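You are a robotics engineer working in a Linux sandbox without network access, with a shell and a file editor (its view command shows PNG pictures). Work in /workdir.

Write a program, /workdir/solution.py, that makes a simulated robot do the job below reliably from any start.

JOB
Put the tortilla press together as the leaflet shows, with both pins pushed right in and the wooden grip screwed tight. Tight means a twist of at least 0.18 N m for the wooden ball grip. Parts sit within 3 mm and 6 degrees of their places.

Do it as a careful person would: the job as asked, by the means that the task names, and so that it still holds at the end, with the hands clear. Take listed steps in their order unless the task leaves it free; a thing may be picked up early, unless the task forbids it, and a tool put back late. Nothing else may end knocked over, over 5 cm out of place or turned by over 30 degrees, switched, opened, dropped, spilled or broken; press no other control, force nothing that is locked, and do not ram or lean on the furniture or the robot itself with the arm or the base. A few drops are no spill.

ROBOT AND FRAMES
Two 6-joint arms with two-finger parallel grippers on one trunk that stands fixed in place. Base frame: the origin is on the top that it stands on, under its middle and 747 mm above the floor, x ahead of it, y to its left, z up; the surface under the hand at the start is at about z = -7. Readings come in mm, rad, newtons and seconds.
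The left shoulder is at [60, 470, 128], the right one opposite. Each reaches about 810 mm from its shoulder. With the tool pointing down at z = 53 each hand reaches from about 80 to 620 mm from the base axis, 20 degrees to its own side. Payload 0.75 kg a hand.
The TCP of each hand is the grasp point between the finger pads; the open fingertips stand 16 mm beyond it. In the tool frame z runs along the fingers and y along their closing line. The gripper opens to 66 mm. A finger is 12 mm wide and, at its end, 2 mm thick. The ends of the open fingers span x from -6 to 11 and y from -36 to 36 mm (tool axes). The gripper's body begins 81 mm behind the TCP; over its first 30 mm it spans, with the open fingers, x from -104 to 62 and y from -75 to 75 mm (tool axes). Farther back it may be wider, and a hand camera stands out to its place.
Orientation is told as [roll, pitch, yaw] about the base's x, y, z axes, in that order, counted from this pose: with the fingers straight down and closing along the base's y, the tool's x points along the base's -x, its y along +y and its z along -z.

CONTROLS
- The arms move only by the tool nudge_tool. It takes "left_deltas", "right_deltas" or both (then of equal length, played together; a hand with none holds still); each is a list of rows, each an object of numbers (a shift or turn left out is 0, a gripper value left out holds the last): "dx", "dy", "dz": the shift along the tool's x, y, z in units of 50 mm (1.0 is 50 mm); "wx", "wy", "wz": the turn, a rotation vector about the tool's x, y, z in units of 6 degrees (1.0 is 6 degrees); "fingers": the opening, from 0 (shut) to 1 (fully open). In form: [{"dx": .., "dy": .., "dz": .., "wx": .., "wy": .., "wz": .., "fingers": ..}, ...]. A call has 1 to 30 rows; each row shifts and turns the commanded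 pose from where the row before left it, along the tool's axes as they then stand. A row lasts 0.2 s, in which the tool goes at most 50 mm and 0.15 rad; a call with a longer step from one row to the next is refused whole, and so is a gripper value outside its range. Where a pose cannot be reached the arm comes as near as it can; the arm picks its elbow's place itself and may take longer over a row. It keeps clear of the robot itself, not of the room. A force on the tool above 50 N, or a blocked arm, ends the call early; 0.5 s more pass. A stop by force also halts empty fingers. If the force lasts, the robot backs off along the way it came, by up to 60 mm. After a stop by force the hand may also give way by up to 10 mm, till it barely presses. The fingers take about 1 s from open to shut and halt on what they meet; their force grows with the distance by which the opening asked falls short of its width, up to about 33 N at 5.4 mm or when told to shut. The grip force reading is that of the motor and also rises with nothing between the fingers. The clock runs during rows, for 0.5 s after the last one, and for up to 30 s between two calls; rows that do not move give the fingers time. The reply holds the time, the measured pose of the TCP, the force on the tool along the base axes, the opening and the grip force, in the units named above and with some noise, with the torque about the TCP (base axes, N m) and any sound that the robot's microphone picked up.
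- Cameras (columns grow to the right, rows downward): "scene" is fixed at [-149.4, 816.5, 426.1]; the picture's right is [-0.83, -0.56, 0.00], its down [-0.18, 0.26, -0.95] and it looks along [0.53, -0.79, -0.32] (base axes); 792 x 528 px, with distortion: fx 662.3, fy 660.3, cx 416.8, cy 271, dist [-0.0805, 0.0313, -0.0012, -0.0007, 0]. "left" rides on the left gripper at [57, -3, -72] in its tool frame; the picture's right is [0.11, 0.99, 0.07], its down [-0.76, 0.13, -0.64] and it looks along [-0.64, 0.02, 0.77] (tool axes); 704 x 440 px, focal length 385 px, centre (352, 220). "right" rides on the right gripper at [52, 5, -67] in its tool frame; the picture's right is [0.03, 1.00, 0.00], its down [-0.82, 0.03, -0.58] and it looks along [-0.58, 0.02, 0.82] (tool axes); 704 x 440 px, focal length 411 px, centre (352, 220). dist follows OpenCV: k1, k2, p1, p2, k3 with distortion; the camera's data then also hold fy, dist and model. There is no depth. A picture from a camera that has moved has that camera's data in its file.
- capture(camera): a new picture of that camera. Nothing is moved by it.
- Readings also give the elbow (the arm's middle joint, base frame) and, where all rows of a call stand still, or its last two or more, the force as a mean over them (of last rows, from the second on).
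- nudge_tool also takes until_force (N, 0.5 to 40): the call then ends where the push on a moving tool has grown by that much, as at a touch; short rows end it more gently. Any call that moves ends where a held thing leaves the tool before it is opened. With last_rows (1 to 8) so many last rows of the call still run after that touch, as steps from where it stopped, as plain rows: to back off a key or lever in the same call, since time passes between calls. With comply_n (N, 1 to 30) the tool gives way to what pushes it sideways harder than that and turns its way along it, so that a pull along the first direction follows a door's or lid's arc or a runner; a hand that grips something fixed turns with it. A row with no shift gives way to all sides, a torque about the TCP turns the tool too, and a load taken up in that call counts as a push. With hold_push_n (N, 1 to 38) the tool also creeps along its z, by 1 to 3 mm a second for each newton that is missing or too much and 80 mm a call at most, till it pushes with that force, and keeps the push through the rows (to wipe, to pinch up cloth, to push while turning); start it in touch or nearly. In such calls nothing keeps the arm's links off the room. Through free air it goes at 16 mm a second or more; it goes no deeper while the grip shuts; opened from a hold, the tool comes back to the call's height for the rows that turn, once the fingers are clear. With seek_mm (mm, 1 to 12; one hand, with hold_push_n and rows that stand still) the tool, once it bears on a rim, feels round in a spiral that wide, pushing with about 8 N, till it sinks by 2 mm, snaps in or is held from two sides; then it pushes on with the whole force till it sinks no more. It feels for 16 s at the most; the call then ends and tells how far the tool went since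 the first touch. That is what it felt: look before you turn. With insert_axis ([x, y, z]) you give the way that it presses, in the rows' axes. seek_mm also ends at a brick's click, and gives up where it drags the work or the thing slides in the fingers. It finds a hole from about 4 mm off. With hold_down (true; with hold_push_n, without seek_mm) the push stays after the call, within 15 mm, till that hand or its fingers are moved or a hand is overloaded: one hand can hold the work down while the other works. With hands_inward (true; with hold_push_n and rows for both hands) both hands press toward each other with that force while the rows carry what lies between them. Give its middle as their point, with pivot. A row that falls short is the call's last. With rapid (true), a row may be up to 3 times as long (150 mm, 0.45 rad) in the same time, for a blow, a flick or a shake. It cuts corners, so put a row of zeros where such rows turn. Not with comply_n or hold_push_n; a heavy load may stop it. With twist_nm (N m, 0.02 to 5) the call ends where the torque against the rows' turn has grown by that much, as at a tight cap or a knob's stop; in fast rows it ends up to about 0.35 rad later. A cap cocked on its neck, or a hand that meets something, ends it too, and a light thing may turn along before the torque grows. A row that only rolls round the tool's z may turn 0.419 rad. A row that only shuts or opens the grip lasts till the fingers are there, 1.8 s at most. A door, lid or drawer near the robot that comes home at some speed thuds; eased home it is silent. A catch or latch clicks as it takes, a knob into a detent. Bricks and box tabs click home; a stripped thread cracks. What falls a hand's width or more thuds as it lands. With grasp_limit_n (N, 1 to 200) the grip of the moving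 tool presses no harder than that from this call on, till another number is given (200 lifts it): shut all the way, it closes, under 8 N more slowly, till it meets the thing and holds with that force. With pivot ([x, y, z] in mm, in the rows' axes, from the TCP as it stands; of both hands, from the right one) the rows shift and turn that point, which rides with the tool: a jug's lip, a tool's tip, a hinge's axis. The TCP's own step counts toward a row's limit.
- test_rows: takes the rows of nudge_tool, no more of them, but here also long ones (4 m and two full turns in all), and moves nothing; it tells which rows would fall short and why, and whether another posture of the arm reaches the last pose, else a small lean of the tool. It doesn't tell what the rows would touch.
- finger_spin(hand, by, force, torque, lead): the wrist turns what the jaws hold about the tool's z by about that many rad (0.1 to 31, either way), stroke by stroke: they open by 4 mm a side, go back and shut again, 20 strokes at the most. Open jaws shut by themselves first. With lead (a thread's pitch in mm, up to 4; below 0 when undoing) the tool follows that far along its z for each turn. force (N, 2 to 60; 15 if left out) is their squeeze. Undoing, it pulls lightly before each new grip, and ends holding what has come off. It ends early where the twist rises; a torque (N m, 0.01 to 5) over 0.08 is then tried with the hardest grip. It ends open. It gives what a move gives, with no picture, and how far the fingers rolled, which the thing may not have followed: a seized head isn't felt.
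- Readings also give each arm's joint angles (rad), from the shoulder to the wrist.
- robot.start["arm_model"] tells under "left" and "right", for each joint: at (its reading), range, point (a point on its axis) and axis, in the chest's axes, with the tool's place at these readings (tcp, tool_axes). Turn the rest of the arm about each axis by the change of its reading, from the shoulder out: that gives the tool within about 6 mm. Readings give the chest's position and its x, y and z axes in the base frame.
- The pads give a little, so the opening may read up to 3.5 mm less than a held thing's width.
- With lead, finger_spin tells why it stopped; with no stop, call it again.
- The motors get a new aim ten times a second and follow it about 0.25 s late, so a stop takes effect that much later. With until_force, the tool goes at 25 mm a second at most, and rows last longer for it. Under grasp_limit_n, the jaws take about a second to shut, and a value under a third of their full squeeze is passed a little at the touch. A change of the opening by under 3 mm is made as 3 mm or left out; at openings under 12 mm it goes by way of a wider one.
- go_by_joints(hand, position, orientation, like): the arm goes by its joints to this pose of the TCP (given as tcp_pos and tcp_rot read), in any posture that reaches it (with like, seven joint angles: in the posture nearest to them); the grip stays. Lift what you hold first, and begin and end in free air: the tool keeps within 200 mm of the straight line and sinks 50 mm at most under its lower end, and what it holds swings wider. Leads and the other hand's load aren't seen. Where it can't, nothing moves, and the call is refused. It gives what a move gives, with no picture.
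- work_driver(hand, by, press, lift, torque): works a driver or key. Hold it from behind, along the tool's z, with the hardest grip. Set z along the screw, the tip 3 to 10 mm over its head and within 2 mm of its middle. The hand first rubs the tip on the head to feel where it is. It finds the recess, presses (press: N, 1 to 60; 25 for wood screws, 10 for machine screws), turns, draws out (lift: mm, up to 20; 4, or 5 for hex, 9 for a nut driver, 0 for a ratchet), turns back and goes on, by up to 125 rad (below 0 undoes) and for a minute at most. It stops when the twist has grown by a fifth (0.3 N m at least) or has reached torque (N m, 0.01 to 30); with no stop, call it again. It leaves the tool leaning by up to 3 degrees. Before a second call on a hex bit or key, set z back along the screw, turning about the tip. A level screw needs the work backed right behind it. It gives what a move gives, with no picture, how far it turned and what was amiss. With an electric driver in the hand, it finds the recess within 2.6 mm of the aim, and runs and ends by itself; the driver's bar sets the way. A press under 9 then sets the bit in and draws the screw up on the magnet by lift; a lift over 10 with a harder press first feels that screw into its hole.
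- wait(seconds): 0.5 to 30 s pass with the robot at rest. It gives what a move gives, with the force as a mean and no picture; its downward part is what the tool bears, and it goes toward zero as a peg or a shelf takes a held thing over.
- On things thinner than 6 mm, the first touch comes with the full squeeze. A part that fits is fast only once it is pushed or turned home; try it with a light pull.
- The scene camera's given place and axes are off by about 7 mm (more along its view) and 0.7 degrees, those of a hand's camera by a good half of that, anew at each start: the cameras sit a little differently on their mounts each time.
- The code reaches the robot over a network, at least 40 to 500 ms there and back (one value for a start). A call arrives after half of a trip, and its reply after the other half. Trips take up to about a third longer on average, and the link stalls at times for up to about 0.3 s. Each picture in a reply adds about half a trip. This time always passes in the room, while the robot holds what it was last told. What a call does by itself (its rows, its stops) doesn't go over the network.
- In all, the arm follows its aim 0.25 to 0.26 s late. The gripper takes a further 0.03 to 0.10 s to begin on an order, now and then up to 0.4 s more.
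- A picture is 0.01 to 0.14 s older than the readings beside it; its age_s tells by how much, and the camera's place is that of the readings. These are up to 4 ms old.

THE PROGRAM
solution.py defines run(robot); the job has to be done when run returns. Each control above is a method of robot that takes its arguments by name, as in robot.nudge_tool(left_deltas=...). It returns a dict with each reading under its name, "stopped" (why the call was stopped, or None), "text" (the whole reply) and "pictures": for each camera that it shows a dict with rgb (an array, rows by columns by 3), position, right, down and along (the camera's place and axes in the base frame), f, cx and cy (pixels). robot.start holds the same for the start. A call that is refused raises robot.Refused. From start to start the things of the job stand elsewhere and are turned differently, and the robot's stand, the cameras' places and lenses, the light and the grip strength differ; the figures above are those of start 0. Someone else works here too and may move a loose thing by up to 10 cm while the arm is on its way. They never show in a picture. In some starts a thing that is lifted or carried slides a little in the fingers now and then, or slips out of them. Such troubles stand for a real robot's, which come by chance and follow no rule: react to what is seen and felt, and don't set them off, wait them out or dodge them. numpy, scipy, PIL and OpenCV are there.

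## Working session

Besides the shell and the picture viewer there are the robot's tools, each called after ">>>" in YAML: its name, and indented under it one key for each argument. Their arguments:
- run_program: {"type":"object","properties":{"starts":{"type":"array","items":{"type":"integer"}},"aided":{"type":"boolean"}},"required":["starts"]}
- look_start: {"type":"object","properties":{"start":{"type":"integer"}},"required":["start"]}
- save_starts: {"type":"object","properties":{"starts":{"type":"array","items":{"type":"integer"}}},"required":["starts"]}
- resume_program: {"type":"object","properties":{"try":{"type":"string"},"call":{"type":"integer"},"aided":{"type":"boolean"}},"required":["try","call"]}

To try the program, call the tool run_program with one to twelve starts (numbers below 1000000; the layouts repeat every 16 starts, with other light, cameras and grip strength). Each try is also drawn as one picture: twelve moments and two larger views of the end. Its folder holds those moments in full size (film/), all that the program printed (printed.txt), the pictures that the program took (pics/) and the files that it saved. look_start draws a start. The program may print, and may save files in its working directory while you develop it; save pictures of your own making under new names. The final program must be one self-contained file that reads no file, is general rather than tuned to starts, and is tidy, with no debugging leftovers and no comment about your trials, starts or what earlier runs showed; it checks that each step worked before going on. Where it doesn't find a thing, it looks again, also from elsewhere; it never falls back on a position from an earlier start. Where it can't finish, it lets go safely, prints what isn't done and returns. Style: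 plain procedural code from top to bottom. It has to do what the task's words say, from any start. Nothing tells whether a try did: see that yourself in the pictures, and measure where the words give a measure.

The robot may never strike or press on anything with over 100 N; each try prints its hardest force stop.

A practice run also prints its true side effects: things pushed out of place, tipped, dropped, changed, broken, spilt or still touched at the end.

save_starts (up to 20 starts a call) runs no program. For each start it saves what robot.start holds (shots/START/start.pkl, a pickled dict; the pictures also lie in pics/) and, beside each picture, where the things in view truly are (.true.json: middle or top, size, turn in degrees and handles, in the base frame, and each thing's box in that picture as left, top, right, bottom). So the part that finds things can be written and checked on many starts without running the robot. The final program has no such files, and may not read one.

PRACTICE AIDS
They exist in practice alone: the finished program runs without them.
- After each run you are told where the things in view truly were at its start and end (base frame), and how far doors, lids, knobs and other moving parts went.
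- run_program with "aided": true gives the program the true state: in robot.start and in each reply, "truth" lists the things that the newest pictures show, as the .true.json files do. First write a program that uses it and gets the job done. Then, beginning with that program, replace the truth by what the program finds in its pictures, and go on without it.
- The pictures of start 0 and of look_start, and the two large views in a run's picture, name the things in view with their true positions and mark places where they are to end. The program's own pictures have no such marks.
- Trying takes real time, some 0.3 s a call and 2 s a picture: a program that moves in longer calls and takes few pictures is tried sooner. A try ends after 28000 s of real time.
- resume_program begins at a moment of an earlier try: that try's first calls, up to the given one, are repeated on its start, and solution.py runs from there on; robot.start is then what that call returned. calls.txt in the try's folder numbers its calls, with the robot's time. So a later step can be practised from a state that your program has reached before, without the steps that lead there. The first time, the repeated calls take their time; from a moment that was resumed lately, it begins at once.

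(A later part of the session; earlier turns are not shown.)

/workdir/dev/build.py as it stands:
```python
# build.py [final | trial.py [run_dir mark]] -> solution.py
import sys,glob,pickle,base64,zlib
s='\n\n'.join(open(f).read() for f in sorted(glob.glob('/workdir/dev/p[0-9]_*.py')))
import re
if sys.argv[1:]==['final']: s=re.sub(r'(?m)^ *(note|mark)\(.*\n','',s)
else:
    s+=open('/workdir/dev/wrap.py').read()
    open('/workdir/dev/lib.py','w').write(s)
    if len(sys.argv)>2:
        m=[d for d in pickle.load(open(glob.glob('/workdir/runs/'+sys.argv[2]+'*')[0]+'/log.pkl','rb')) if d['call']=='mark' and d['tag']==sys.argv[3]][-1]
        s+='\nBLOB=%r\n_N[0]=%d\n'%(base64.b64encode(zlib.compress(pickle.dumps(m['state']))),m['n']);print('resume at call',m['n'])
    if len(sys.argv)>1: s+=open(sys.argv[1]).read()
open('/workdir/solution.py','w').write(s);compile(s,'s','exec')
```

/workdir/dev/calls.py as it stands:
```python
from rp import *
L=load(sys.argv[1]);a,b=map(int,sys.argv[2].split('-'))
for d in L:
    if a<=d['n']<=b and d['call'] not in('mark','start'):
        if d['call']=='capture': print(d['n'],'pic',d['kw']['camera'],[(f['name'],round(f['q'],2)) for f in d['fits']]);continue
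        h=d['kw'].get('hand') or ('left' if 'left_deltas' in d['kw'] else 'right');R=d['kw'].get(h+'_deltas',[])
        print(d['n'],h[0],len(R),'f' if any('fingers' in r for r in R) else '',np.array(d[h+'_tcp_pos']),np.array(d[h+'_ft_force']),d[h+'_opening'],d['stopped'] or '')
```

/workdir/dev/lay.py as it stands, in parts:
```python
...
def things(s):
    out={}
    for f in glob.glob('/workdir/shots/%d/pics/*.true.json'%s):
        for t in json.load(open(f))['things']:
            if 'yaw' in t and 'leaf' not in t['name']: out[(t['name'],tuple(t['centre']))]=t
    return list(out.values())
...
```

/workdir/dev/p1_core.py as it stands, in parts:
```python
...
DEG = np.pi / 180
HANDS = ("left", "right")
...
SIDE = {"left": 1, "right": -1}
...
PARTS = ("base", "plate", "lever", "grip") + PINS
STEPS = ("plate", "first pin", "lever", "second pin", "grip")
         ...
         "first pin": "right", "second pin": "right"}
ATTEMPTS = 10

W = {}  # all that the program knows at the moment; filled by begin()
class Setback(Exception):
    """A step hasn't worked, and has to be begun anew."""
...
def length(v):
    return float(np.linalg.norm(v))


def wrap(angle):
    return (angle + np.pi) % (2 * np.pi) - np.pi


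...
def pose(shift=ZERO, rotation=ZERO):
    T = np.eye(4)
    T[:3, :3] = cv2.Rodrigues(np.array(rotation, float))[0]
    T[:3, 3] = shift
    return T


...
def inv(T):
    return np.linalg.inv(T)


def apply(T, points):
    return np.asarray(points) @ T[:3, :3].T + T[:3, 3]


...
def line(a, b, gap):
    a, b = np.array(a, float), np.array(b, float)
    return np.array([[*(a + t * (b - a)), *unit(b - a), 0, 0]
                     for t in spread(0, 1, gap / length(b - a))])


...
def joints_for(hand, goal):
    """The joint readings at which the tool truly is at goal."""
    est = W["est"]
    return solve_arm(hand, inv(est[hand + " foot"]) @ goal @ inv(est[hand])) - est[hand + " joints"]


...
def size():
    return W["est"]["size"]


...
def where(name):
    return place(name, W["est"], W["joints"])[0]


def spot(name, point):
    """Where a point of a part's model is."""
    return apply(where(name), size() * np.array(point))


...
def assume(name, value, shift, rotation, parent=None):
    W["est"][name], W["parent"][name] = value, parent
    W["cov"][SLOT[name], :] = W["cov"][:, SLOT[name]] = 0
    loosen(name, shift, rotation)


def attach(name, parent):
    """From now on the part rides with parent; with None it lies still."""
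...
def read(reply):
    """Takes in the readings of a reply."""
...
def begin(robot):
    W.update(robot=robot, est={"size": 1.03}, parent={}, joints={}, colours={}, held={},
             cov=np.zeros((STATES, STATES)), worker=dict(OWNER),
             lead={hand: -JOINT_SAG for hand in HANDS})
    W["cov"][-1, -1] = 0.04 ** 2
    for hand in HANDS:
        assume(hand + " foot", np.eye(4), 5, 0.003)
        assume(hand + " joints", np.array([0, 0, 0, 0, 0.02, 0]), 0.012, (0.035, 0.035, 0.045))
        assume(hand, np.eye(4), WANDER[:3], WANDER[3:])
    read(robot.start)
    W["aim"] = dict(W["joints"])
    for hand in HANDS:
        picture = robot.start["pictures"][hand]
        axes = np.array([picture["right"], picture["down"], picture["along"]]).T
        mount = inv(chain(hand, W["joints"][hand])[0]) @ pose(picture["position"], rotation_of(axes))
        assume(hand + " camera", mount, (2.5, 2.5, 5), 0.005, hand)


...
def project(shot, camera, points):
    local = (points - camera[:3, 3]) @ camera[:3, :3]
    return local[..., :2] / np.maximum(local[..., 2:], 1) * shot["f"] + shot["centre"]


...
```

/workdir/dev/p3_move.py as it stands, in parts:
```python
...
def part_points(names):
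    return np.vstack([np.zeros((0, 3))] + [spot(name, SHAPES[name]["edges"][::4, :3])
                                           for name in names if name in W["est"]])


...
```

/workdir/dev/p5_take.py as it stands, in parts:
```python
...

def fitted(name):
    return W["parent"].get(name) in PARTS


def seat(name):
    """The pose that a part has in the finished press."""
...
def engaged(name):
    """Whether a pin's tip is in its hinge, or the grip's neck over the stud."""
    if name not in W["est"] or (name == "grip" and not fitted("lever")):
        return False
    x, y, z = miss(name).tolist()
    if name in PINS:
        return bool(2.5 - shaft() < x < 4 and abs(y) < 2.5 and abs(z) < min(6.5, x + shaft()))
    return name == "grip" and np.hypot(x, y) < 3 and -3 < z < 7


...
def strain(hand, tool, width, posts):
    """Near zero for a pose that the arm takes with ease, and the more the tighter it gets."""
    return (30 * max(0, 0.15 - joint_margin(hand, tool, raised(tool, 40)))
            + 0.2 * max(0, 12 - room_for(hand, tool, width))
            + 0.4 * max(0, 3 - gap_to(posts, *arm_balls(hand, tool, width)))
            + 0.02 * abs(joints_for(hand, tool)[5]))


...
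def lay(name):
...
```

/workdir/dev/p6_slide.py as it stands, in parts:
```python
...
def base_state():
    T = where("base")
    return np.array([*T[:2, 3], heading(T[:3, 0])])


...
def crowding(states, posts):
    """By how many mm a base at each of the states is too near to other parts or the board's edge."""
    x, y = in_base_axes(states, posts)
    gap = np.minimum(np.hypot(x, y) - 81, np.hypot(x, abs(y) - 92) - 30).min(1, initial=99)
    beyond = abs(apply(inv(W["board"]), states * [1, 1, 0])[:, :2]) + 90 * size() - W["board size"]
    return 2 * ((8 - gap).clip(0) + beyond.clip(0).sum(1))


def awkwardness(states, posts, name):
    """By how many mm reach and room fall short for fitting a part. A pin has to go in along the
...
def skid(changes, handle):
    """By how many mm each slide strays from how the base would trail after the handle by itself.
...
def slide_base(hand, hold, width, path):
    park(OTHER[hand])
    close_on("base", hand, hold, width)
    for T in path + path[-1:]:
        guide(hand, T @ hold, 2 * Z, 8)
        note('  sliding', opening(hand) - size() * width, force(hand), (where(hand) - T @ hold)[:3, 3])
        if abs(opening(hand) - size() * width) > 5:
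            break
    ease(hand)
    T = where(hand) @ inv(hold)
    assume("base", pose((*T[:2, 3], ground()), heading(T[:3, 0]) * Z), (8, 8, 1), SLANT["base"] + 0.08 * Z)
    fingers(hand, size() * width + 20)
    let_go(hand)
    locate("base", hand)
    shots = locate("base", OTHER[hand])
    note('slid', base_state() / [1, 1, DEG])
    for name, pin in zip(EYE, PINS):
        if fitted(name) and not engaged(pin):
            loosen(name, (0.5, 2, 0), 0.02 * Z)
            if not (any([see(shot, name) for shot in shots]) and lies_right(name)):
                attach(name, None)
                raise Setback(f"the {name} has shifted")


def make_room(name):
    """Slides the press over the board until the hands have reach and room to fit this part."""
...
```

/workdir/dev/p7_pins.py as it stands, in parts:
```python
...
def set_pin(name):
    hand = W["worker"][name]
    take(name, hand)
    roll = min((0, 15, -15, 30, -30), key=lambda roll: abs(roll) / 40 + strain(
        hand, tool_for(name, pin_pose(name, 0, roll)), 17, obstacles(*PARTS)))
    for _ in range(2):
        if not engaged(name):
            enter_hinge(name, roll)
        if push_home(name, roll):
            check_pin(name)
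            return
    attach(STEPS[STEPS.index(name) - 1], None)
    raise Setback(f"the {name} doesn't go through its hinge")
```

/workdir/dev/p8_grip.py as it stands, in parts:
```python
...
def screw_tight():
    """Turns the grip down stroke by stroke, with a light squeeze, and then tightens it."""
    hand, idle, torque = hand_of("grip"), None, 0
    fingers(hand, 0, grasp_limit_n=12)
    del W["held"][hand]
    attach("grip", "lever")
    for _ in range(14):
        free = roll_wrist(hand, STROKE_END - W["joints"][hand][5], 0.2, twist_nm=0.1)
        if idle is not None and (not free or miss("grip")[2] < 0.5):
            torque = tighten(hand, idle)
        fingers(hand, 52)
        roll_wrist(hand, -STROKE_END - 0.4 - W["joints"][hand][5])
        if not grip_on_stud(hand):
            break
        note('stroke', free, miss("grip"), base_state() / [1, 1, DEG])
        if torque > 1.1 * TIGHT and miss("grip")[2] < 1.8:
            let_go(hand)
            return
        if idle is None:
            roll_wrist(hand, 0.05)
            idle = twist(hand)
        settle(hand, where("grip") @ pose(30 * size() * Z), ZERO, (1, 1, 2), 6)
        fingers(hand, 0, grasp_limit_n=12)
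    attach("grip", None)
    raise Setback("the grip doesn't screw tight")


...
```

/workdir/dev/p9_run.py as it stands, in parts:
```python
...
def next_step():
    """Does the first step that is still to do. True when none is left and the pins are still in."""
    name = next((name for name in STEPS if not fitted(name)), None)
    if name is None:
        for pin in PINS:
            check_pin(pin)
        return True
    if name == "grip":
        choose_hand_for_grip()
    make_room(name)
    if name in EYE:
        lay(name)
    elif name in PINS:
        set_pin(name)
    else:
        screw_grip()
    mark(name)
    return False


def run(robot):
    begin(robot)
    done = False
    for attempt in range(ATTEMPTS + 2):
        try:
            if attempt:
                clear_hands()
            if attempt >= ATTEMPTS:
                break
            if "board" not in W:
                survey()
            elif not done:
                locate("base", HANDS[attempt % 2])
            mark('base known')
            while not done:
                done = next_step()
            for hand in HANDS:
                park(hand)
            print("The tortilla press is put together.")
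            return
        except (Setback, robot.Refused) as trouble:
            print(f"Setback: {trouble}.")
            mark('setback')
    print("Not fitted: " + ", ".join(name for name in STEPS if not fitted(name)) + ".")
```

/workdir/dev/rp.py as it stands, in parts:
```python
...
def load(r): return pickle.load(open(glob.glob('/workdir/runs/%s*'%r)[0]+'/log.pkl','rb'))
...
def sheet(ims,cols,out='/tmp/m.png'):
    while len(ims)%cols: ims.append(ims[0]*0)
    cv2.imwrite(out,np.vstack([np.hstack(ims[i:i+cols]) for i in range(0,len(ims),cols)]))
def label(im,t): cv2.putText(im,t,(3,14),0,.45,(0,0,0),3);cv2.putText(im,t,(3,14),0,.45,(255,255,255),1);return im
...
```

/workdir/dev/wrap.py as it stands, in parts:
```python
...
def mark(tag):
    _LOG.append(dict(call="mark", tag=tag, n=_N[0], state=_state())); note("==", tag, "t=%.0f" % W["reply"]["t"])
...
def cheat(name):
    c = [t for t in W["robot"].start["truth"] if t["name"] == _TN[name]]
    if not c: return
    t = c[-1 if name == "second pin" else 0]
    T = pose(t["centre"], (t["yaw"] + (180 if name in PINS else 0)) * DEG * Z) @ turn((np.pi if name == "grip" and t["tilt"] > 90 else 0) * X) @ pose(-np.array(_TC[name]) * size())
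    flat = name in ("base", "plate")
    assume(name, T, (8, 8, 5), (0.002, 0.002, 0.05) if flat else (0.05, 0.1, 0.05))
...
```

```bash
cd /workdir/dev && cat > ed.py <<'E'
def sub(f,a,b,n=1):
    f='/workdir/dev/'+f; s=open(f).read(); assert s.count(a)>=1,(f,a); open(f,'w').write(s.replace(a,b) if n==0 else s.replace(a,b,n))
E
python3 - <<'E'
from ed import sub
sub('p1_core.py','colours={}, held={},','colours={}, held={}, fitted=set(),')
sub('p5_take.py','''def fitted(name):
    return W["parent"].get(name) in PARTS


''','')
sub('p5_take.py','not fitted("lever")','"lever" not in W["fitted"]')
sub('p6_slide.py','if fitted(name) and not engaged(pin):','if name in W["fitted"] and not engaged(pin):')
sub('p6_slide.py','                attach(name, None)\n','                W["fitted"].remove(name)\n')
sub('p7_pins.py','''    attach(name, None)
    raise Setback(f"the {name} isn't right in")''','''    W["fitted"].discard(name)
    raise Setback(f"the {name} isn't right in")''')
sub('p7_pins.py','''    attach(STEPS[STEPS.index(name) - 1], None)
''','''    if not engaged(name) and not W["fitted"] & set(STEPS[STEPS.index(name):]):
        W["fitted"].remove(STEPS[STEPS.index(name) - 1])
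''')
sub('p8_grip.py','''    attach("grip", None)
''','')
sub('p9_run.py','if not fitted(name)), None)','if name not in W["fitted"]), None)')
sub('p9_run.py','''    mark(name)
''','''    W["fitted"].add(name)
    mark(name)
''')
sub('p9_run.py','if not fitted(name)) + "."','if name not in W["fitted"]) + "."')
E
grep -n "fitted(" p[0-9]*.py; python3 build.py; cat > o_slide.py <<'E'
from rp import *
import lay,time
ims=[]
class R: pass
for s in range(16):
    r=R(); r.start=pickle.load(open('/workdir/shots/%d/start.pkl'%s,'rb')); T=lay.things(s); r.start['truth']=T; r.truth=T
    begin(r); W['est']['size']=[t for t in T if 'base' in t['name']][0]['size'][1]/223
    for n in PARTS: cheat(n)
    b=[t for t in T if 'board' in t['name']]
    b=b[0] if b else dict(centre=[275,0,0],yaw=-90,size=[830,292])
    W['board']=pose((*b['centre'][:2],0),np.arctan(np.tan((b['yaw']+90)*DEG))*Z);W['board size']=np.sort(b['size'][:2])/2
    im=np.full((230,360,3),255,np.uint8);k=.42
    P=lambda p:(int(180-p[1]*k),int(235-p[0]*k))
    cv2.polylines(im,[np.array([P(apply(W['board'],(i*W['board size'][0],j*W['board size'][1],0))) for i,j in((1,1),(1,-1),(-1,-1),(-1,1))])],True,(0,160,0))
    for p in part_points(STEPS[1:]): cv2.circle(im,P(p),0,(0,0,0))
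    def draw(T,c):
        cv2.circle(im,P(T[:3,3]),int(81*size()*k),c,1);cv2.line(im,P(apply(T,-111*Y)),P(apply(T,111*Y)),c);cv2.line(im,P(apply(T,97*Y)),P(apply(T,97*Y+60*X)),c)
    draw(where('base'),(150,150,150));out=[];cols=[(255,0,0),(0,0,255),(255,0,255),(0,160,255)]*3
    def fake(hand,hold,width,path):
        for T in path: cv2.circle(im,P((T@hold)[:3,3]),1,cols[0])
        a=base_state();st=max(strain(hand,T@hold,66,np.zeros((0,3))) for T in [where('base')]+path)
        assume('base',path[-1],1,.01);draw(path[-1],cols.pop(0));c=base_state()-a;c[2]=wrap(c[2])
        out.append('%s y%.0f ->%s sk%.0f st%.1f'%(hand[0],hold[1,3],(base_state()/[1,1,DEG]).round().astype(int),skid(c[None],hold[:3,3])[0],st))
    lib.slide_base=fake;lib.locate=lambda *a:None
    for h in HANDS: W['joints'][h]=joints_for(h,pose((300,400*SIDE[h],170),np.pi*Y))
    t0=time.time();a=base_state()/[1,1,DEG]
    for n in STEPS:
        if n=='grip' and 'grip' in W['est'] and where('grip')[2,2]<0: W['worker']['grip']='right'
        make_room(n);out.append('|%s %.0f|'%(n[:3],awkwardness(base_state()[None],part_points(STEPS[STEPS.index(n):]),n)[0]))
        if n in W['est']: assume(n,inv(where('base'))@seat(n),1,.01,'base')
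        W['fitted'].add(n)
    print(s,a.round().astype(int),' '.join(o for o in out if not o.endswith(' 0|')),'%.0fs'%(time.time()-t0))
    cv2.putText(im,str(s),(5,20),0,.6,(0,0,0),1);ims.append(im)
sheet(ims,4)
E
python3 o_slide.py
```

```text
0 [298 -46 -80] |pla 8| l y-95 ->[ 248   14 -110] sk0 st0.0 |fir 1| l y72 ->[ 248   34 -100] sk0 st0.0 1s
1 [342  61 -89] l y-96 ->[ 302   91 -114] sk17 st0.0 l y-96 ->[312  31 -84] sk2 st0.0 |lev 1| l y-96 ->[ 302   91 -114] sk0 st0.0 |gri 1| 1s
2 [ 255   41 -100] l y-97 ->[ 237   58 -109] sk0 st0.0 0s
3 [ 298   19 -122] |fir 9| |sec 11| l y74 ->[278  59 -97] sk0 st0.0 0s
4 [314  49 -98] l y-103 ->[ 274   69 -113] sk9 st0.0 l y-103 ->[274  49 -93] sk0 st0.0 |lev 1| 1s
5 [249 -53 -72] r y-93 ->[ 219   17 -112] sk0 st0.4 |sec 7| l y72 ->[ 219   27 -107] sk0 st0.0 1s
6 [321 101 -77] l y104 ->[ 281   71 -112] sk0 st0.0 l y-99 ->[281  41 -92] sk0 st0.0 |gri 4| 1s
7 [314 -23 -80] l y-104 ->[ 254   47 -110] sk0 st0.0 l y79 ->[ 254   32 -117] sk0 st0.0 1s
8 [ 327   37 -104] l y-93 ->[ 287   57 -114] sk4 st0.0 l y-93 ->[287  37 -94] sk0 st0.0 |gri 10| 1s
9 [274 -59 -93] |pla 11| l y-95 ->[ 224    1 -113] sk0 st0.0 |sec 7| l y72 ->[ 225   24 -102] sk0 st0.0 1s
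10 [338  78 -89] l y101 ->[ 298   48 -114] sk2 st0.0 |lev 10| l y76 ->[298  78 -99] sk0 st0.0 1s
11 [288 -23  66] l y-98 ->[ 228   77 -119] sk304 st1.9 l y-101 ->[ 238   57 -109] sk0 st0.0 1s
12 [275  -2   5] l y-95 ->[ 225   68 -105] sk124 st0.1 |fir 2| |lev 3| 0s
13 [325  74 -82] l y100 ->[ 285   54 -112] sk0 st0.0 |lev 10| l y72 ->[ 294   71 -103] sk0 st0.0 1s
14 [ 316   -7 -104] l y-100 ->[ 236   43 -109] sk0 st0.0 l y77 ->[ 236   35 -113] sk0 st0.0 1s
15 [248 -79 -61] r y-92 ->[238 -59 -76] sk0 st0.0 l y-88 ->[ 208   11 -111] sk0 st0.0 |sec 7| |gri 12| 1s
```

View /tmp/m.png

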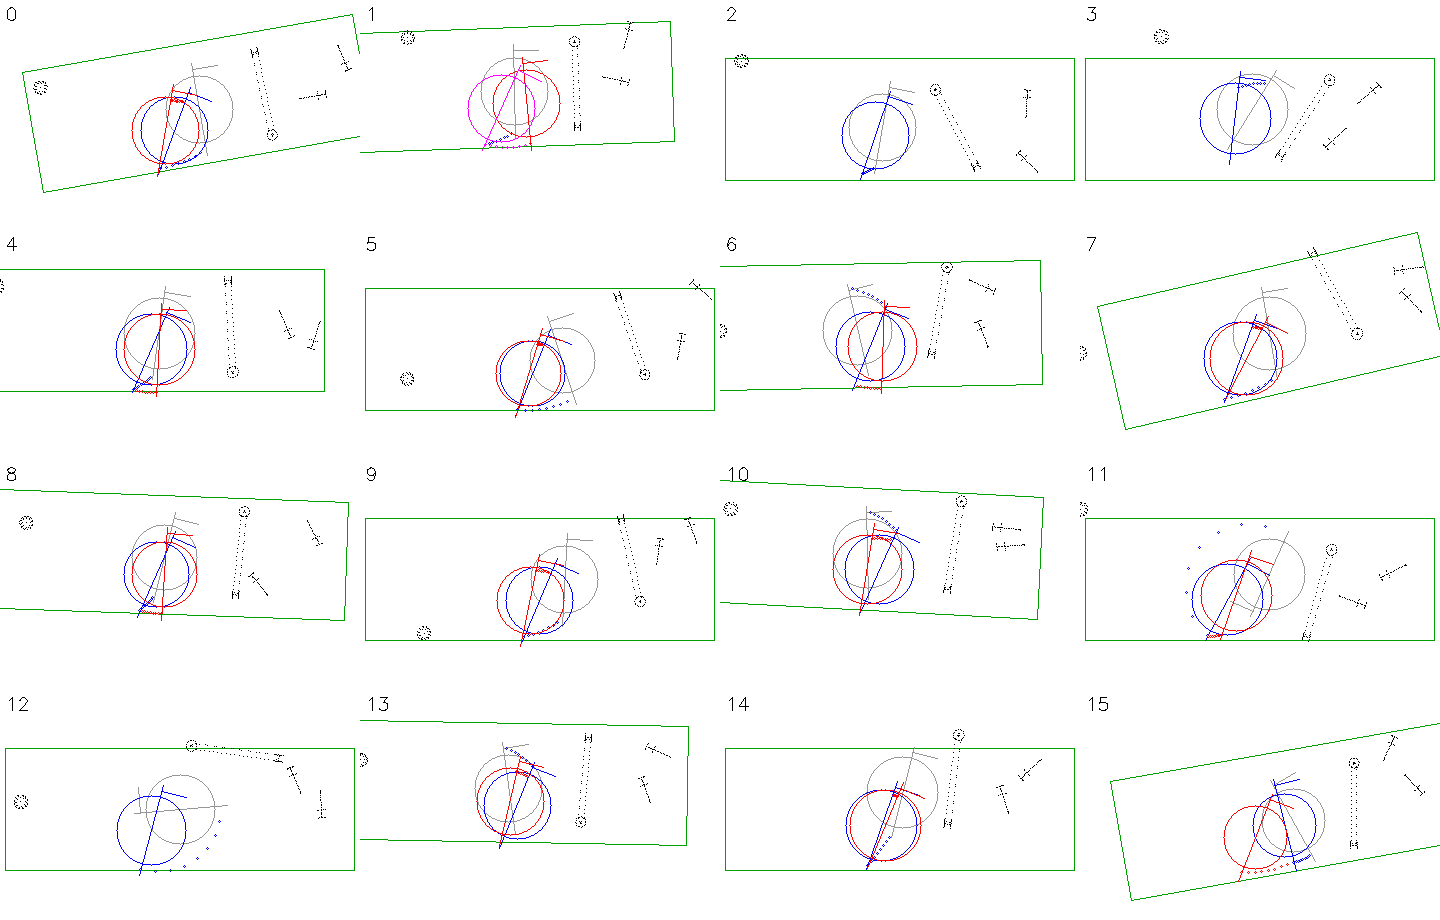

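```bash
cd /workdir/dev && python3 - <<'E'
from rp import *
L=load('029_start43');ims=[]
def g(im): return ((im[:,:,::-1]/255.)**.45*255).astype(np.uint8)
d=[d for d in L if d['n']==47 and d['call']=='capture'][0]
im=g(cv2.imdecode(d['picture']['rgb'],1))[::-1,::-1]; ims.append(cv2.resize(im[270:440,280:520],(480,340),interpolation=cv2.INTER_CUBIC))
import json
for s in (0,11,12,3,5):
    im=g(cv2.imread(glob.glob('/workdir/shots/%d/pics/*scene.png'%s)[0])[:,:,::-1])
    t=[t for t in json.load(open(glob.glob('/workdir/shots/%d/pics/*scene*.true.json'%s)[0]))['things'] if 'base' in t['name']][0]
    b=t['box'];c=((b[0]+b[2])/2,(b[1]+b[3])/2)
    ims.append(cv2.resize(cv2.getRectSubPix(im,(160,113),c),(480,340),interpolation=cv2.INTER_CUBIC))
sheet(ims,3)
E
```

```text
(no output)
```

View /tmp/m.png

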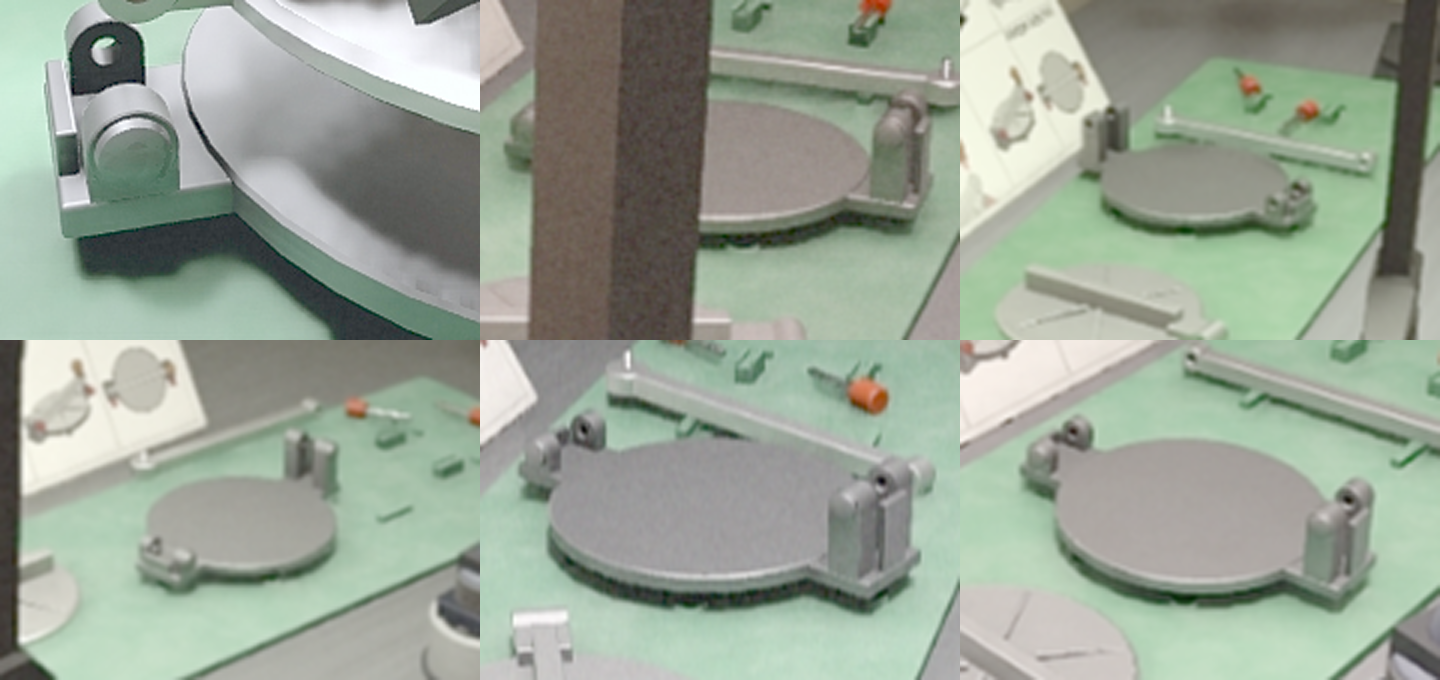

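```bash
cd /workdir/dev && python3 - <<'E'
from rp import *
C=[]
def g(im): return ((im[:,:,::-1]/255.)**.45*255).astype(np.uint8)
for r in ('029_start43','029_start44','029_start32','029_start39','016','018','024'):
  for d in load(r):
    if d['call']=='capture' and 'base' in d['state']['est']:
        W.update(d['state']);h=d['kw']['camera'];cam=where(h+' camera');sh=dict(f=d['picture']['f'],centre=np.array([352,220]))
        for y in(-97,97):
            p=spot('base',(0,y,5));v=p-cam[:3,3];u=project(sh,cam,p)
            if 60<u[0]<640 and 30<u[1]<260: C.append((y,-v[2]/length(v)+length(v)/4000,r,d['n'],u,d['picture']['rgb'],length(v)))
ims=[]
for y in(-97,97):
  last=None
  for c in [c for c in sorted(C,key=lambda c:c[1]) if c[0]==y][:16:4]:
    k=c[6]/250;im=cv2.getRectSubPix(g(cv2.imdecode(c[5],1)),(int(240/k),int(160/k)),tuple(c[4]))[::-1,::-1]
    ims.append(label(cv2.resize(im,(360,240),interpolation=cv2.INTER_CUBIC),'%s %d %.2f'%(c[2],c[3],c[1])))
sheet(ims,4)
E
```

```text
(no output)
```

View /tmp/m.png

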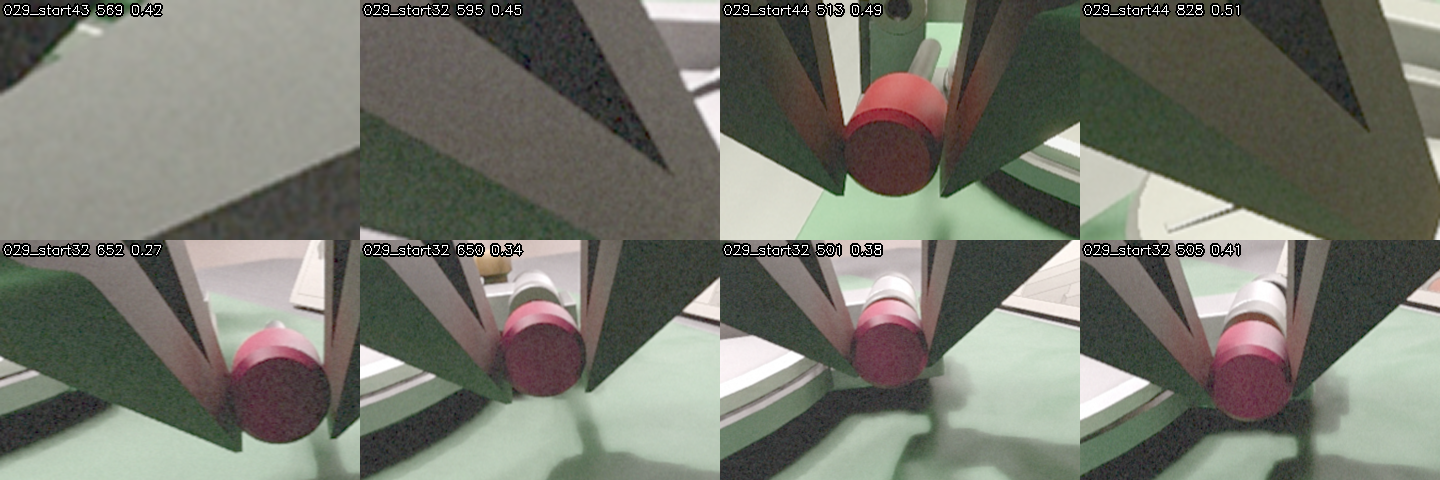

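```bash
cd /workdir/dev && python3 - <<'E'
from ed import sub
sub('p6_slide.py','+ 90 * size() - W["board size"]','+ 95 * size() - W["board size"]')
sub('p1_core.py','ATTEMPTS = 10','ATTEMPTS = 4')
E
python3 build.py
```

```text
(no output)
```

>>> run_program:
  starts: [44,39,32,43]
  aided: true

```text
start 44: the program ran to its end; ended at 832 s after 535 calls; force stops 0; side effects: none; picture: runs/030_start44/film.png
truly, at the start (base frame, mm): tortilla press base middle [275.0, -2.0, 39.0], turned 5.0 degrees; press top plate middle [355.0, 244.0, 19.0], turned -6.0 degrees; hinge pin middle [288.0, -336.0, 15.0], turned -176.0 degrees; press lever middle [412.0, -130.0, 19.0], turned -8.0 degrees; hinge pin middle [342.0, -271.0, 15.0], turned 23.0 degrees; wooden ball grip middle [293.0, 379.0, 25.0], turned -1.0 degrees
truly, at the end (base frame, mm): tortilla press base middle [242.0, 42.0, 39.0], turned -105.0 degrees; press top plate middle [256.0, 41.0, 40.0], turned -106.0 degrees; hinge pin middle [283.0, -336.0, 16.0], turned -176.0 degrees; press lever middle [363.0, -152.0, 17.0], turned 82.0 degrees; hinge pin middle [337.0, 6.0, 36.0], turned -105.0 degrees; wooden ball grip middle [292.0, 381.0, 25.0], turned -2.0 degrees; green drying board middle [280.0, 36.0, 9.0], turned -97.0 degrees
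Setback: the lever doesn't go between its ears.
Setback: the lever doesn't go between its ears.
Setback: the lever doesn't go between its ears.
Setback: the lever doesn't go between its ears.
Not fitted: lever, second pin, grip.

start 39: the program ran to its end; ended at 720 s after 526 calls; force stops 0; side effects: none; picture: runs/030_start39/film.png
truly, at the start (base frame, mm): tortilla press base middle [314.0, -23.0, 38.0], turned -80.0 degrees; press top plate middle [271.0, 191.0, 17.0], turned -125.0 degrees; hinge pin middle [389.0, -360.0, 13.0], turned 44.0 degrees; press lever middle [408.0, -178.0, 24.0], turned 119.0 degrees; hinge pin middle [467.0, -353.0, 13.0], turned 98.0 degrees; wooden ball grip middle [265.0, 430.0, 13.0], turned 166.0 degrees; window sash middle [660.0, 652.0, 569.0], turned to 0.0 degrees (shut 0.0, open 80.0)
truly, at the end (base frame, mm): tortilla press base middle [252.0, 37.0, 38.0], turned -118.0 degrees; press top plate middle [265.0, 29.0, 39.0], turned -117.0 degrees; hinge pin middle [153.0, 76.0, 62.0], turned -117.0 degrees; press lever middle [254.0, 29.0, 66.0], turned -121.0 degrees; hinge pin middle [340.0, -22.0, 35.0], turned -118.0 degrees; wooden ball grip middle [346.0, -26.0, 87.0], turned -149.0 degrees; green drying board middle [318.0, -27.0, 6.0], turned -77.0 degrees; tortilla press leaflet middle [578.0, 59.0, 127.0], turned -76.0 degrees
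truly, parts that move: window sash turns from 0 (shut) to 80 (open) degrees: 0 at the start, 0 to 0 on the way, 0 at the end
Setback: the lever doesn't lie in its place.
Setback: the first pin isn't right in.
The tortilla press is put together.

start 32: the program ran to its end; ended at 901 s after 521 calls; force stops 0; side effects: none; picture: runs/030_start32/film.png
truly, at the start (base frame, mm): tortilla press base middle [298.0, -46.0, 34.0], turned -80.0 degrees; press top plate middle [251.0, 152.0, 15.0], turned 121.0 degrees; hinge pin middle [330.0, -316.0, 17.0], turned -80.0 degrees; press lever middle [335.0, -199.0, 22.0], turned 102.0 degrees; hinge pin middle [422.0, -388.0, 11.0], turned -157.0 degrees; wooden ball grip middle [351.0, 331.0, 20.0], turned -158.0 degrees; window sash middle [690.0, 624.0, 568.0], turned to 0.0 degrees (shut 0.0, open 80.0)
truly, at the end (base frame, mm): tortilla press base middle [258.0, 34.0, 34.0], turned -105.0 degrees; press top plate middle [270.0, 29.0, 34.0], turned -105.0 degrees; hinge pin middle [162.0, 49.0, 56.0], turned -104.0 degrees; press lever middle [265.0, 43.0, 59.0], turned -99.0 degrees; hinge pin middle [348.0, -2.0, 31.0], turned -105.0 degrees; wooden ball grip middle [451.0, -157.0, 18.0], turned 132.0 degrees; green drying board middle [312.0, -43.0, 5.0], turned -80.0 degrees; tortilla press leaflet middle [567.0, 38.0, 125.0], turned -80.0 degrees
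truly, parts that move: window sash turns from 0 (shut) to 80 (open) degrees: 0 at the start, 0 to 0 on the way, 0 at the end
Setback: the base is no longer where it was.
Setback: the grip doesn't screw tight.
Setback: the fingers have missed the base.
Setback: the grip doesn't screw tight.
Not fitted: grip.

start 43: the program ran to its end; ended at 422 s after 224 calls; force stops 3, the hardest at 65 N; side effects: none; picture: runs/030_start43/film.png
truly, at the start (base frame, mm): tortilla press base middle [288.0, -23.0, 35.0], turned 66.0 degrees; press top plate middle [302.0, 226.0, 15.0], turned 69.0 degrees; hinge pin middle [224.0, -220.0, 11.0], turned -110.0 degrees; press lever middle [244.0, -141.0, 22.0], turned -106.0 degrees; hinge pin middle [299.0, -317.0, 11.0], turned 117.0 degrees; wooden ball grip middle [443.0, 427.0, 12.0], turned 9.0 degrees
truly, at the end (base frame, mm): tortilla press base middle [235.0, 93.0, 35.0], turned -123.0 degrees; press top plate middle [248.0, 91.0, 36.0], turned -126.0 degrees; hinge pin middle [217.0, -212.0, 11.0], turned -98.0 degrees; press lever middle [244.0, -141.0, 22.0], turned -106.0 degrees; hinge pin middle [299.0, -316.0, 12.0], turned 117.0 degrees; wooden ball grip middle [443.0, 427.0, 12.0], turned 9.0 degrees; green drying board middle [267.0, 3.0, 5.0], turned -100.0 degrees; tortilla press leaflet middle [546.0, -30.0, 125.0], turned -102.0 degrees
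Setback: the plate has slipped from the fingers.
Setback: the fingers have missed the first pin.
Setback: the fingers have missed the first pin.
Setback: the first pin has slipped from the fingers.
Not fitted: first pin, lever, second pin, grip.
```

```bash
cd /workdir; cat > dev/nt.sh <<'E'
# nt.sh run [from to]
awk -v a=${2:-0} -v b=${3:-99999} '{n=substr($1,2)+0} n>=a && n<=b' /workdir/runs/$1*/notes.txt | sed 's/  */ /g;s/\[ /[/g' | cut -c1-130
E
sh dev/nt.sh 030_start39; echo; sh dev/nt.sh 030_start44 0 290 | grep -v "push\|not seen.*base 0.00"
```

```text
[23] == base known t=50
[34] closed on plate 0.50 [0.5 0.1 1.2]
[36] == plate held t=70
[43] not seen 43 base 0.00
[49] not seen 49 base 0.00
[49] between [0.2 0.3 13.6]
[56] lies plate [-0. 0.5 0.6] 0.33
[56] == plate t=92
[61] slide [313.7 -22.1 -80.1] 157 ('left', -103, 8, array([253.7, 47.9]), -110) 4
[68] closed on base 1.20 [0. -0.4 0.8]
[69] sliding 1.24 [4.8 -13.5 -2.3] [4. -2.6 1. ]
[70] sliding 1.54 [7.1 -15.2 -3.4] [4.5 -0.2 1.2]
[71] sliding 1.54 [8.4 -13.3 -2.5] [3.7 1.2 1.7]
[72] sliding 1.54 [7.9 -12.8 -4. ] [3.3 -0.4 2.3]
[73] sliding 1.54 [8.5 -12.9 -3.4] [0.3 0.4 2.7]
[74] sliding 1.54 [6.9 -13.1 -4.3] [-2.2 -0.8 3.3]
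[75] sliding 1.54 [6.8 -13.5 -3.8] [-3.2 -0.6 3.4]
[76] sliding 1.54 [5.3 -14.1 -3. ] [-4. -1.9 3.6]
[77] sliding 1.54 [-0.1 -6.7 3.8] [-4.2 -1.4 3.4]
[89] slid [248.9 33.9 -117.2]
[89] lies plate [-0.1 0.7 0.6] 0.17
[105] closed on first pin -1.40 [-1.7 0. 1.3]
[107] == first pin held t=176
[120] entered [3.3 -0. 1.1]
[122] push [-43.4 0.1 0.6] 12 [248.4 33.7 -117.2]
[124] push [-38. 0.1 0.1] 11 [248.4 33.8 -117.2]
[126] push [-33. -0.1 -0.1] 13 [248. 33.6 -117.2]
[128] push [-27.8 -0.2 -0.4] 12 [248.2 33.6 -117.1]
[130] push [-21. 0. -0.5] 12 [248. 33.5 -117. ]
[132] push [-12.1 -0.4 -0.5] 13 [248.3 33.8 -117.1]
[134] push [-5. -0.9 -1. ] 14 [248. 33.6 -116.9]
[136] push [0.3 -0.2 0.2] 13 [248.3 33.9 -116.4]
[138] push [-0. -0.1 0.4] 15 [249.1 35. -115.7]
[144] checked first pin [-0.7 0.1 0.3]
[144] == first pin t=212
[157] closed on lever 0.80 [-0.7 0.4 -0.5]
[159] == lever held t=231
[164] not seen 164 base 0.00
[178] not seen 178 base 0.00
[178] between [-1.9 0.9 11.1]
[191] lies lever [0.6 1.5 -0.1] 2.31
[191] == setback t=262
[203] == base known t=286
[214] closed on lever 0.80 [1. 0.4 -0.7]
[216] == lever held t=309
[233] not seen 233 base 0.00
[233] between [-0.6 0.7 9.1]
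[246] lies lever [0.4 0.7 -0.6] 3.22
[246] == lever t=335
[258] closed on second pin -1.40 [0.2 0.1 0.2]
[260] == second pin held t=363
[274] entered [1.1 0.7 -1. ]
[292] entered [1.8 1. -3.2]
[311] entered [2. 2.2 -1.6]
[330] entered [0.6 0.1 8.2]
[338] entered [3.5 0.6 -1.8]
[340] push [-41.8 0.4 -0.7] 12 [249.5 35.1 -116.3]
[342] push [-38.6 0.3 -1.2] 13 [249.5 35.1 -116.2]
[344] push [-31.8 0.6 -2.1] 12 [249.4 35. -116.1]
[346] push [-25.5 0.6 -1.6] 13 [249.7 35.1 -116.4]
[348] push [-17.6 0.6 -1.6] 14 [249.5 35.1 -116.4]
[350] push [-9.6 0.1 -1.5] 14 [249.4 35.1 -116.4]
[352] push [-2.8 -0.4 -1.1] 15 [249.6 35.3 -116.3]
[354] push [0.6 0.3 -2. ] 19 [249.4 36.2 -117.1]
[356] push [0.4 0.2 -1.7] 14 [249.5 36.5 -117.3]
[362] checked second pin [-0.2 -0.1 0.1]
[362] == second pin t=454
[378] closed on grip -0.10 [-0.3 -0.7 0.8]
[380] == grip held t=487
[392] closed on grip -1.60 [-0.2 -0.2 -0.7]
[396] == handed over t=517
[416] on stud [-0.4 0.8 4.9] [-0.9 -2.2] [1.3 -0.6 30.4]
[416] == on stud t=538
[421] stroke True [-0.4 0.5 3.2] [250.8 38.2 -117.7]
[433] stroke True [-0.4 0.3 2.5] [250.9 39.2 -118.2]
[440] stroke True [-0.3 0.2 1.3] [251.2 39.8 -118.4]
[445] stroke True [-0.5 0.3 -0.5] [251. 40.3 -118.4]
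[454] twist 17 0.04 0.07
[459] twist 24 0.03 0.07
[462] stroke True [-0.5 0.2 -1. ] [251. 40.7 -118.3]
[464] ! stopped in row 10 (right hand): the torque grew by the amount asked; the commanded pose is now the measured one
[469] twist 17 0.18 0.07
[474] twist 24 0.27 0.07
[479] twist 200 0.40 0.07
[482] stroke False [-0.5 0.1 -1.3] [250.9 40.9 -118.4]
[483] == grip t=649
[487] checked first pin [-1.7 -0.4 0.3]
[489] checked first pin [-2.1 -0.3 0.4]
[489] == setback t=663
[498] == base known t=678
[510] closed on first pin -1.40 [-1. 0.9 -1. ]
[511] == first pin held t=700
[513] push [-0.7 -0.3 -0. ] 7 [250.2 37.4 -117.7]
[521] checked first pin [-0.4 -0.1 0.3]
[521] == first pin t=712
[523] checked first pin [-0.3 -0.2 0.3]
[525] checked second pin [-0.4 -0.1 0.1]
[526] == end t=720
[526] cpu 51 s

[23] == base known t=55
[33] closed on plate 0.60 [-0.2 0. 1.2]
[35] == plate held t=79
[48] between [-0.7 0. 10. ]
[58] lies plate [0.8 0.6 0.4] 0.46
[58] == plate t=107
[63] slide [276.1 -4.6 4.7] 471 ('right', -98, 6, array([242.3, 62. ]), -82) 84
[73] closed on base 1.20 [-0.6 0.3 -1.1]
[74] sliding 1.95 [5.9 2.7 -0.5] [9.9 -4.5 -1.9]
[75] sliding 1.95 [5.3 -5.6 1.2] [8. -2.7 -3.3]
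[76] sliding 1.65 [1.8 -9.7 0.8] [-2.4 -3.5 -5.6]
[77] sliding 1.65 [-1.3 -9.1 -2.8] [-12. 0.6 -6.4]
[78] sliding 1.25 [-3.9 -7.1 -5.3] [-16.8 4.1 -2.7]
[79] sliding 1.25 [-4.5 -6.9 -5.3] [-3.5 2.3 -1.4]
[80] sliding 1.25 [-3.5 5.4 -5.5] [-3.5 2.7 -1.2]
[93] slid [237.3 66.7 -79.7]
[93] not seen 93 plate 0.17
[93] lies plate [-1.1 0. 0.2] 0.81
[93] slide [236.5 66.5 -79.8] 98 ('left', 103, 8, array([246.5, 36.5]), -110) 10
[100] closed on base 1.30 [0.8 -0.4 -0.3]
[101] sliding 1.27 [-4.4 8. 0.7] [0.7 5.1 -0.7]
[102] sliding 1.27 [-4.3 9.5 1.1] [4.2 5.2 -1.9]
[103] sliding 1.27 [-3.1 11.7 1.4] [4.4 5. -2.2]
[104] sliding 1.27 [-2.5 12.9 -0.4] [4.3 3. -2.9]
[105] sliding 1.27 [-0.6 11.4 -0.9] [3.2 0.8 -3.5]
[106] sliding 1.27 [-1.2 10.6 -3. ] [0.8 -0.4 -3.4]
[107] sliding 1.27 [-1.5 10.1 -4.9] [-2.5 -2.8 -3.6]
[108] sliding 1.27 [-2.7 9.1 -5.7] [-5.5 -1.1 -3.5]
[109] sliding 1.27 [-6.3 12.6 -4.8] [-5.8 -3.1 -3.4]
[121] slid [239. 33.6 -109.4]
[121] lies plate [0.7 0.1 0.6] 2.17
[133] closed on first pin -1.10 [0.5 -0.3 -0.3]
[135] == first pin held t=252
[146] entered [3.8 -0.1 -1.2]
[164] hold down [-36.1 45.4 31. ] 22
[170] held [-35.9 46.2 33.2] [4.9 1.3 29.1]
[184] checked first pin [-0.9 0.4 0.4]
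[184] == first pin t=319
[196] closed on lever -0.30 [1. 0.3 -0.6]
[198] == lever held t=345
[213] between [-1. -1.3 17.9]
[222] between [-1.2 -1.6 18. ]
[229] between [-1.6 -0.7 19.1]
[235] between [-1.2 0.6 17.8]
[251] between [-0.8 0.2 17.8]
[257] between [-2.2 -0.6 17.3]
[257] == setback t=420
[275] == base known t=463
[290] closed on lever -0.20 [-1.4 1.3 1.7]
```

```bash
cd /workdir/dev; python3 calls.py 030_start44 199-236; python3 rp.py 2.5 030_start44:202,203,212,213,221,222; sh nt.sh 030_start44 290 600 | grep -v "not seen"
```

```text
199 r 7  [ 425.7 -133.9  151.1] [ 0.6  0.2 -2.9] 13.4 
200 r 30  [317.8  -6.7 148.2] [-3.1 -4.4 -2.1] 13.4 
201 r 13  [252.9  36.6 145.3] [-3.1 -7.7 -3.9] 13.4 
202 r 4  [250.5  41.6 101.8] [3.3 8.5 0.4] 13.4 
203 l 15  [131.  157.1 149.4] [ 0.4 -4.2  1. ] 4.2 
204 l 2 f [129.7 157.1 149.3] [ 1.2 -3.3  0.1] 65.9 
205 pic left []
206 pic left [('lever', 0.24), ('base', 0.26)]
207 pic right [('lever', 0.41), ('base', 0.37)]
208 r 3  [247.4  38.8  92.1] [-3.8 -8.1 -2.1] 13.4 
209 r 1  [247.4  40.5  91.1] [-3.3 -9.1 -2.5] 13.4 
210 r 5  [247.8  41.8  87.4] [-1.7 -6.9  0.7] 13.4 
211 r 4  [248.   41.6  81.4] [-2.6 -5.7  3.7] 13.4 
212 pic left [('lever', 0.23), ('base', 0.27)]
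213 pic right [('lever', 0.38), ('base', 0.32)]
214 r 3  [248.1  40.5  87. ] [ 3.2  6.3 -0.3] 13.4 
215 r 2  [249.8  39.8  88.3] [ 3.8  9.5 -0.5] 13.4 
216 r 2  [250.1  39.4  91. ] [ 4.4 10.1  0. ] 13.4 
217 r 1  [249.6  39.6  90.7] [ 3.1  6.9 -1. ] 13.4 
218 r 1  [249.3  39.1  91.6] [ 3.9 10.3  0.6] 13.4 
219 r 5  [248.7  39.4  88.7] [-1.9 -5.5 -1.5] 13.4 
220 r 4  [247.6  39.5  84.8] [-3.2 -7.8  1.2] 13.4 
221 pic left [('lever', 0.23), ('base', 0.25)]
222 pic right [('lever', 0.32), ('base', 0.44)]
223 r 1  [249.2  41.4  88.3] [ 2.9  6.7 -0.8] 13.4 
224 r 2  [249.7  40.7  89.2] [ 2.7  9.2 -0.9] 13.4 
225 r 2  [248.9  38.5  89.9] [ 3.7  8.7 -0.5] 13.4 
226 r 5  [249.2  38.2  88.2] [-2.1 -5.4 -0.8] 13.4 
227 r 4  [248.5  38.7  84.5] [-2.7 -7.4  2.6] 13.4 
228 pic left [('lever', 0.24), ('base', 0.25)]
229 pic right [('lever', 0.31), ('base', 0.44)]
230 r 2  [249.1  37.6  87.2] [-2.5 -7.7 -0.5] 13.4 
231 r 1  [249.7  38.2  88. ] [ 1.1  1.4 -1.6] 13.4 
232 r 5  [249.6  39.2  87. ] [-1.9 -7.5  2.5] 13.4 
233 r 4  [249.8  39.6  80.3] [-1.6 -5.4  3. ] 13.4 
234 pic left [('lever', 0.25), ('base', 0.24)]
235 pic right [('lever', 0.42), ('base', 0.46)]
236 r 3  [249.   37.3  84.2] [-2.6 -9.8 -1.5] 13.4 
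[290] closed on lever -0.20 [-1.4 1.3 1.7]
[292] == lever held t=491
[304] between [0.2 0.4 15.9]
[313] between [-0.3 -0.9 15.2]
[320] between [-0.9 -1.3 15.5]
[327] between [-0.8 -1.5 16. ]
[335] between [-1.3 -1. 16.4]
[342] between [-1.1 -1.2 16.2]
[342] == setback t=550
[358] == base known t=584
[372] closed on lever 0.20 [0.9 -1.2 0.1]
[374] == lever held t=614
[387] between [-1.8 0.2 15.3]
[398] between [-1.5 -0.9 15.3]
[405] between [-2.2 -1. 15.5]
[411] between [0.2 -0.8 15.7]
[417] between [-0.6 -0.8 15.3]
[428] between [-2.5 -1. 16. ]
[428] == setback t=675
[445] == base known t=712
[455] closed on lever -0.20 [-0.5 0.8 0.2]
[457] == lever held t=734
[471] between [-2. -0.9 16. ]
[485] between [-1.9 -2. 16.1]
[495] between [-0.3 0.9 16.4]
[502] between [-0.5 -1.3 15.5]
[509] between [-1. -1.2 15.8]
[523] between [-1.8 -0.9 15.6]
[523] == setback t=806
[535] == end t=832
[535] cpu 52 s
```

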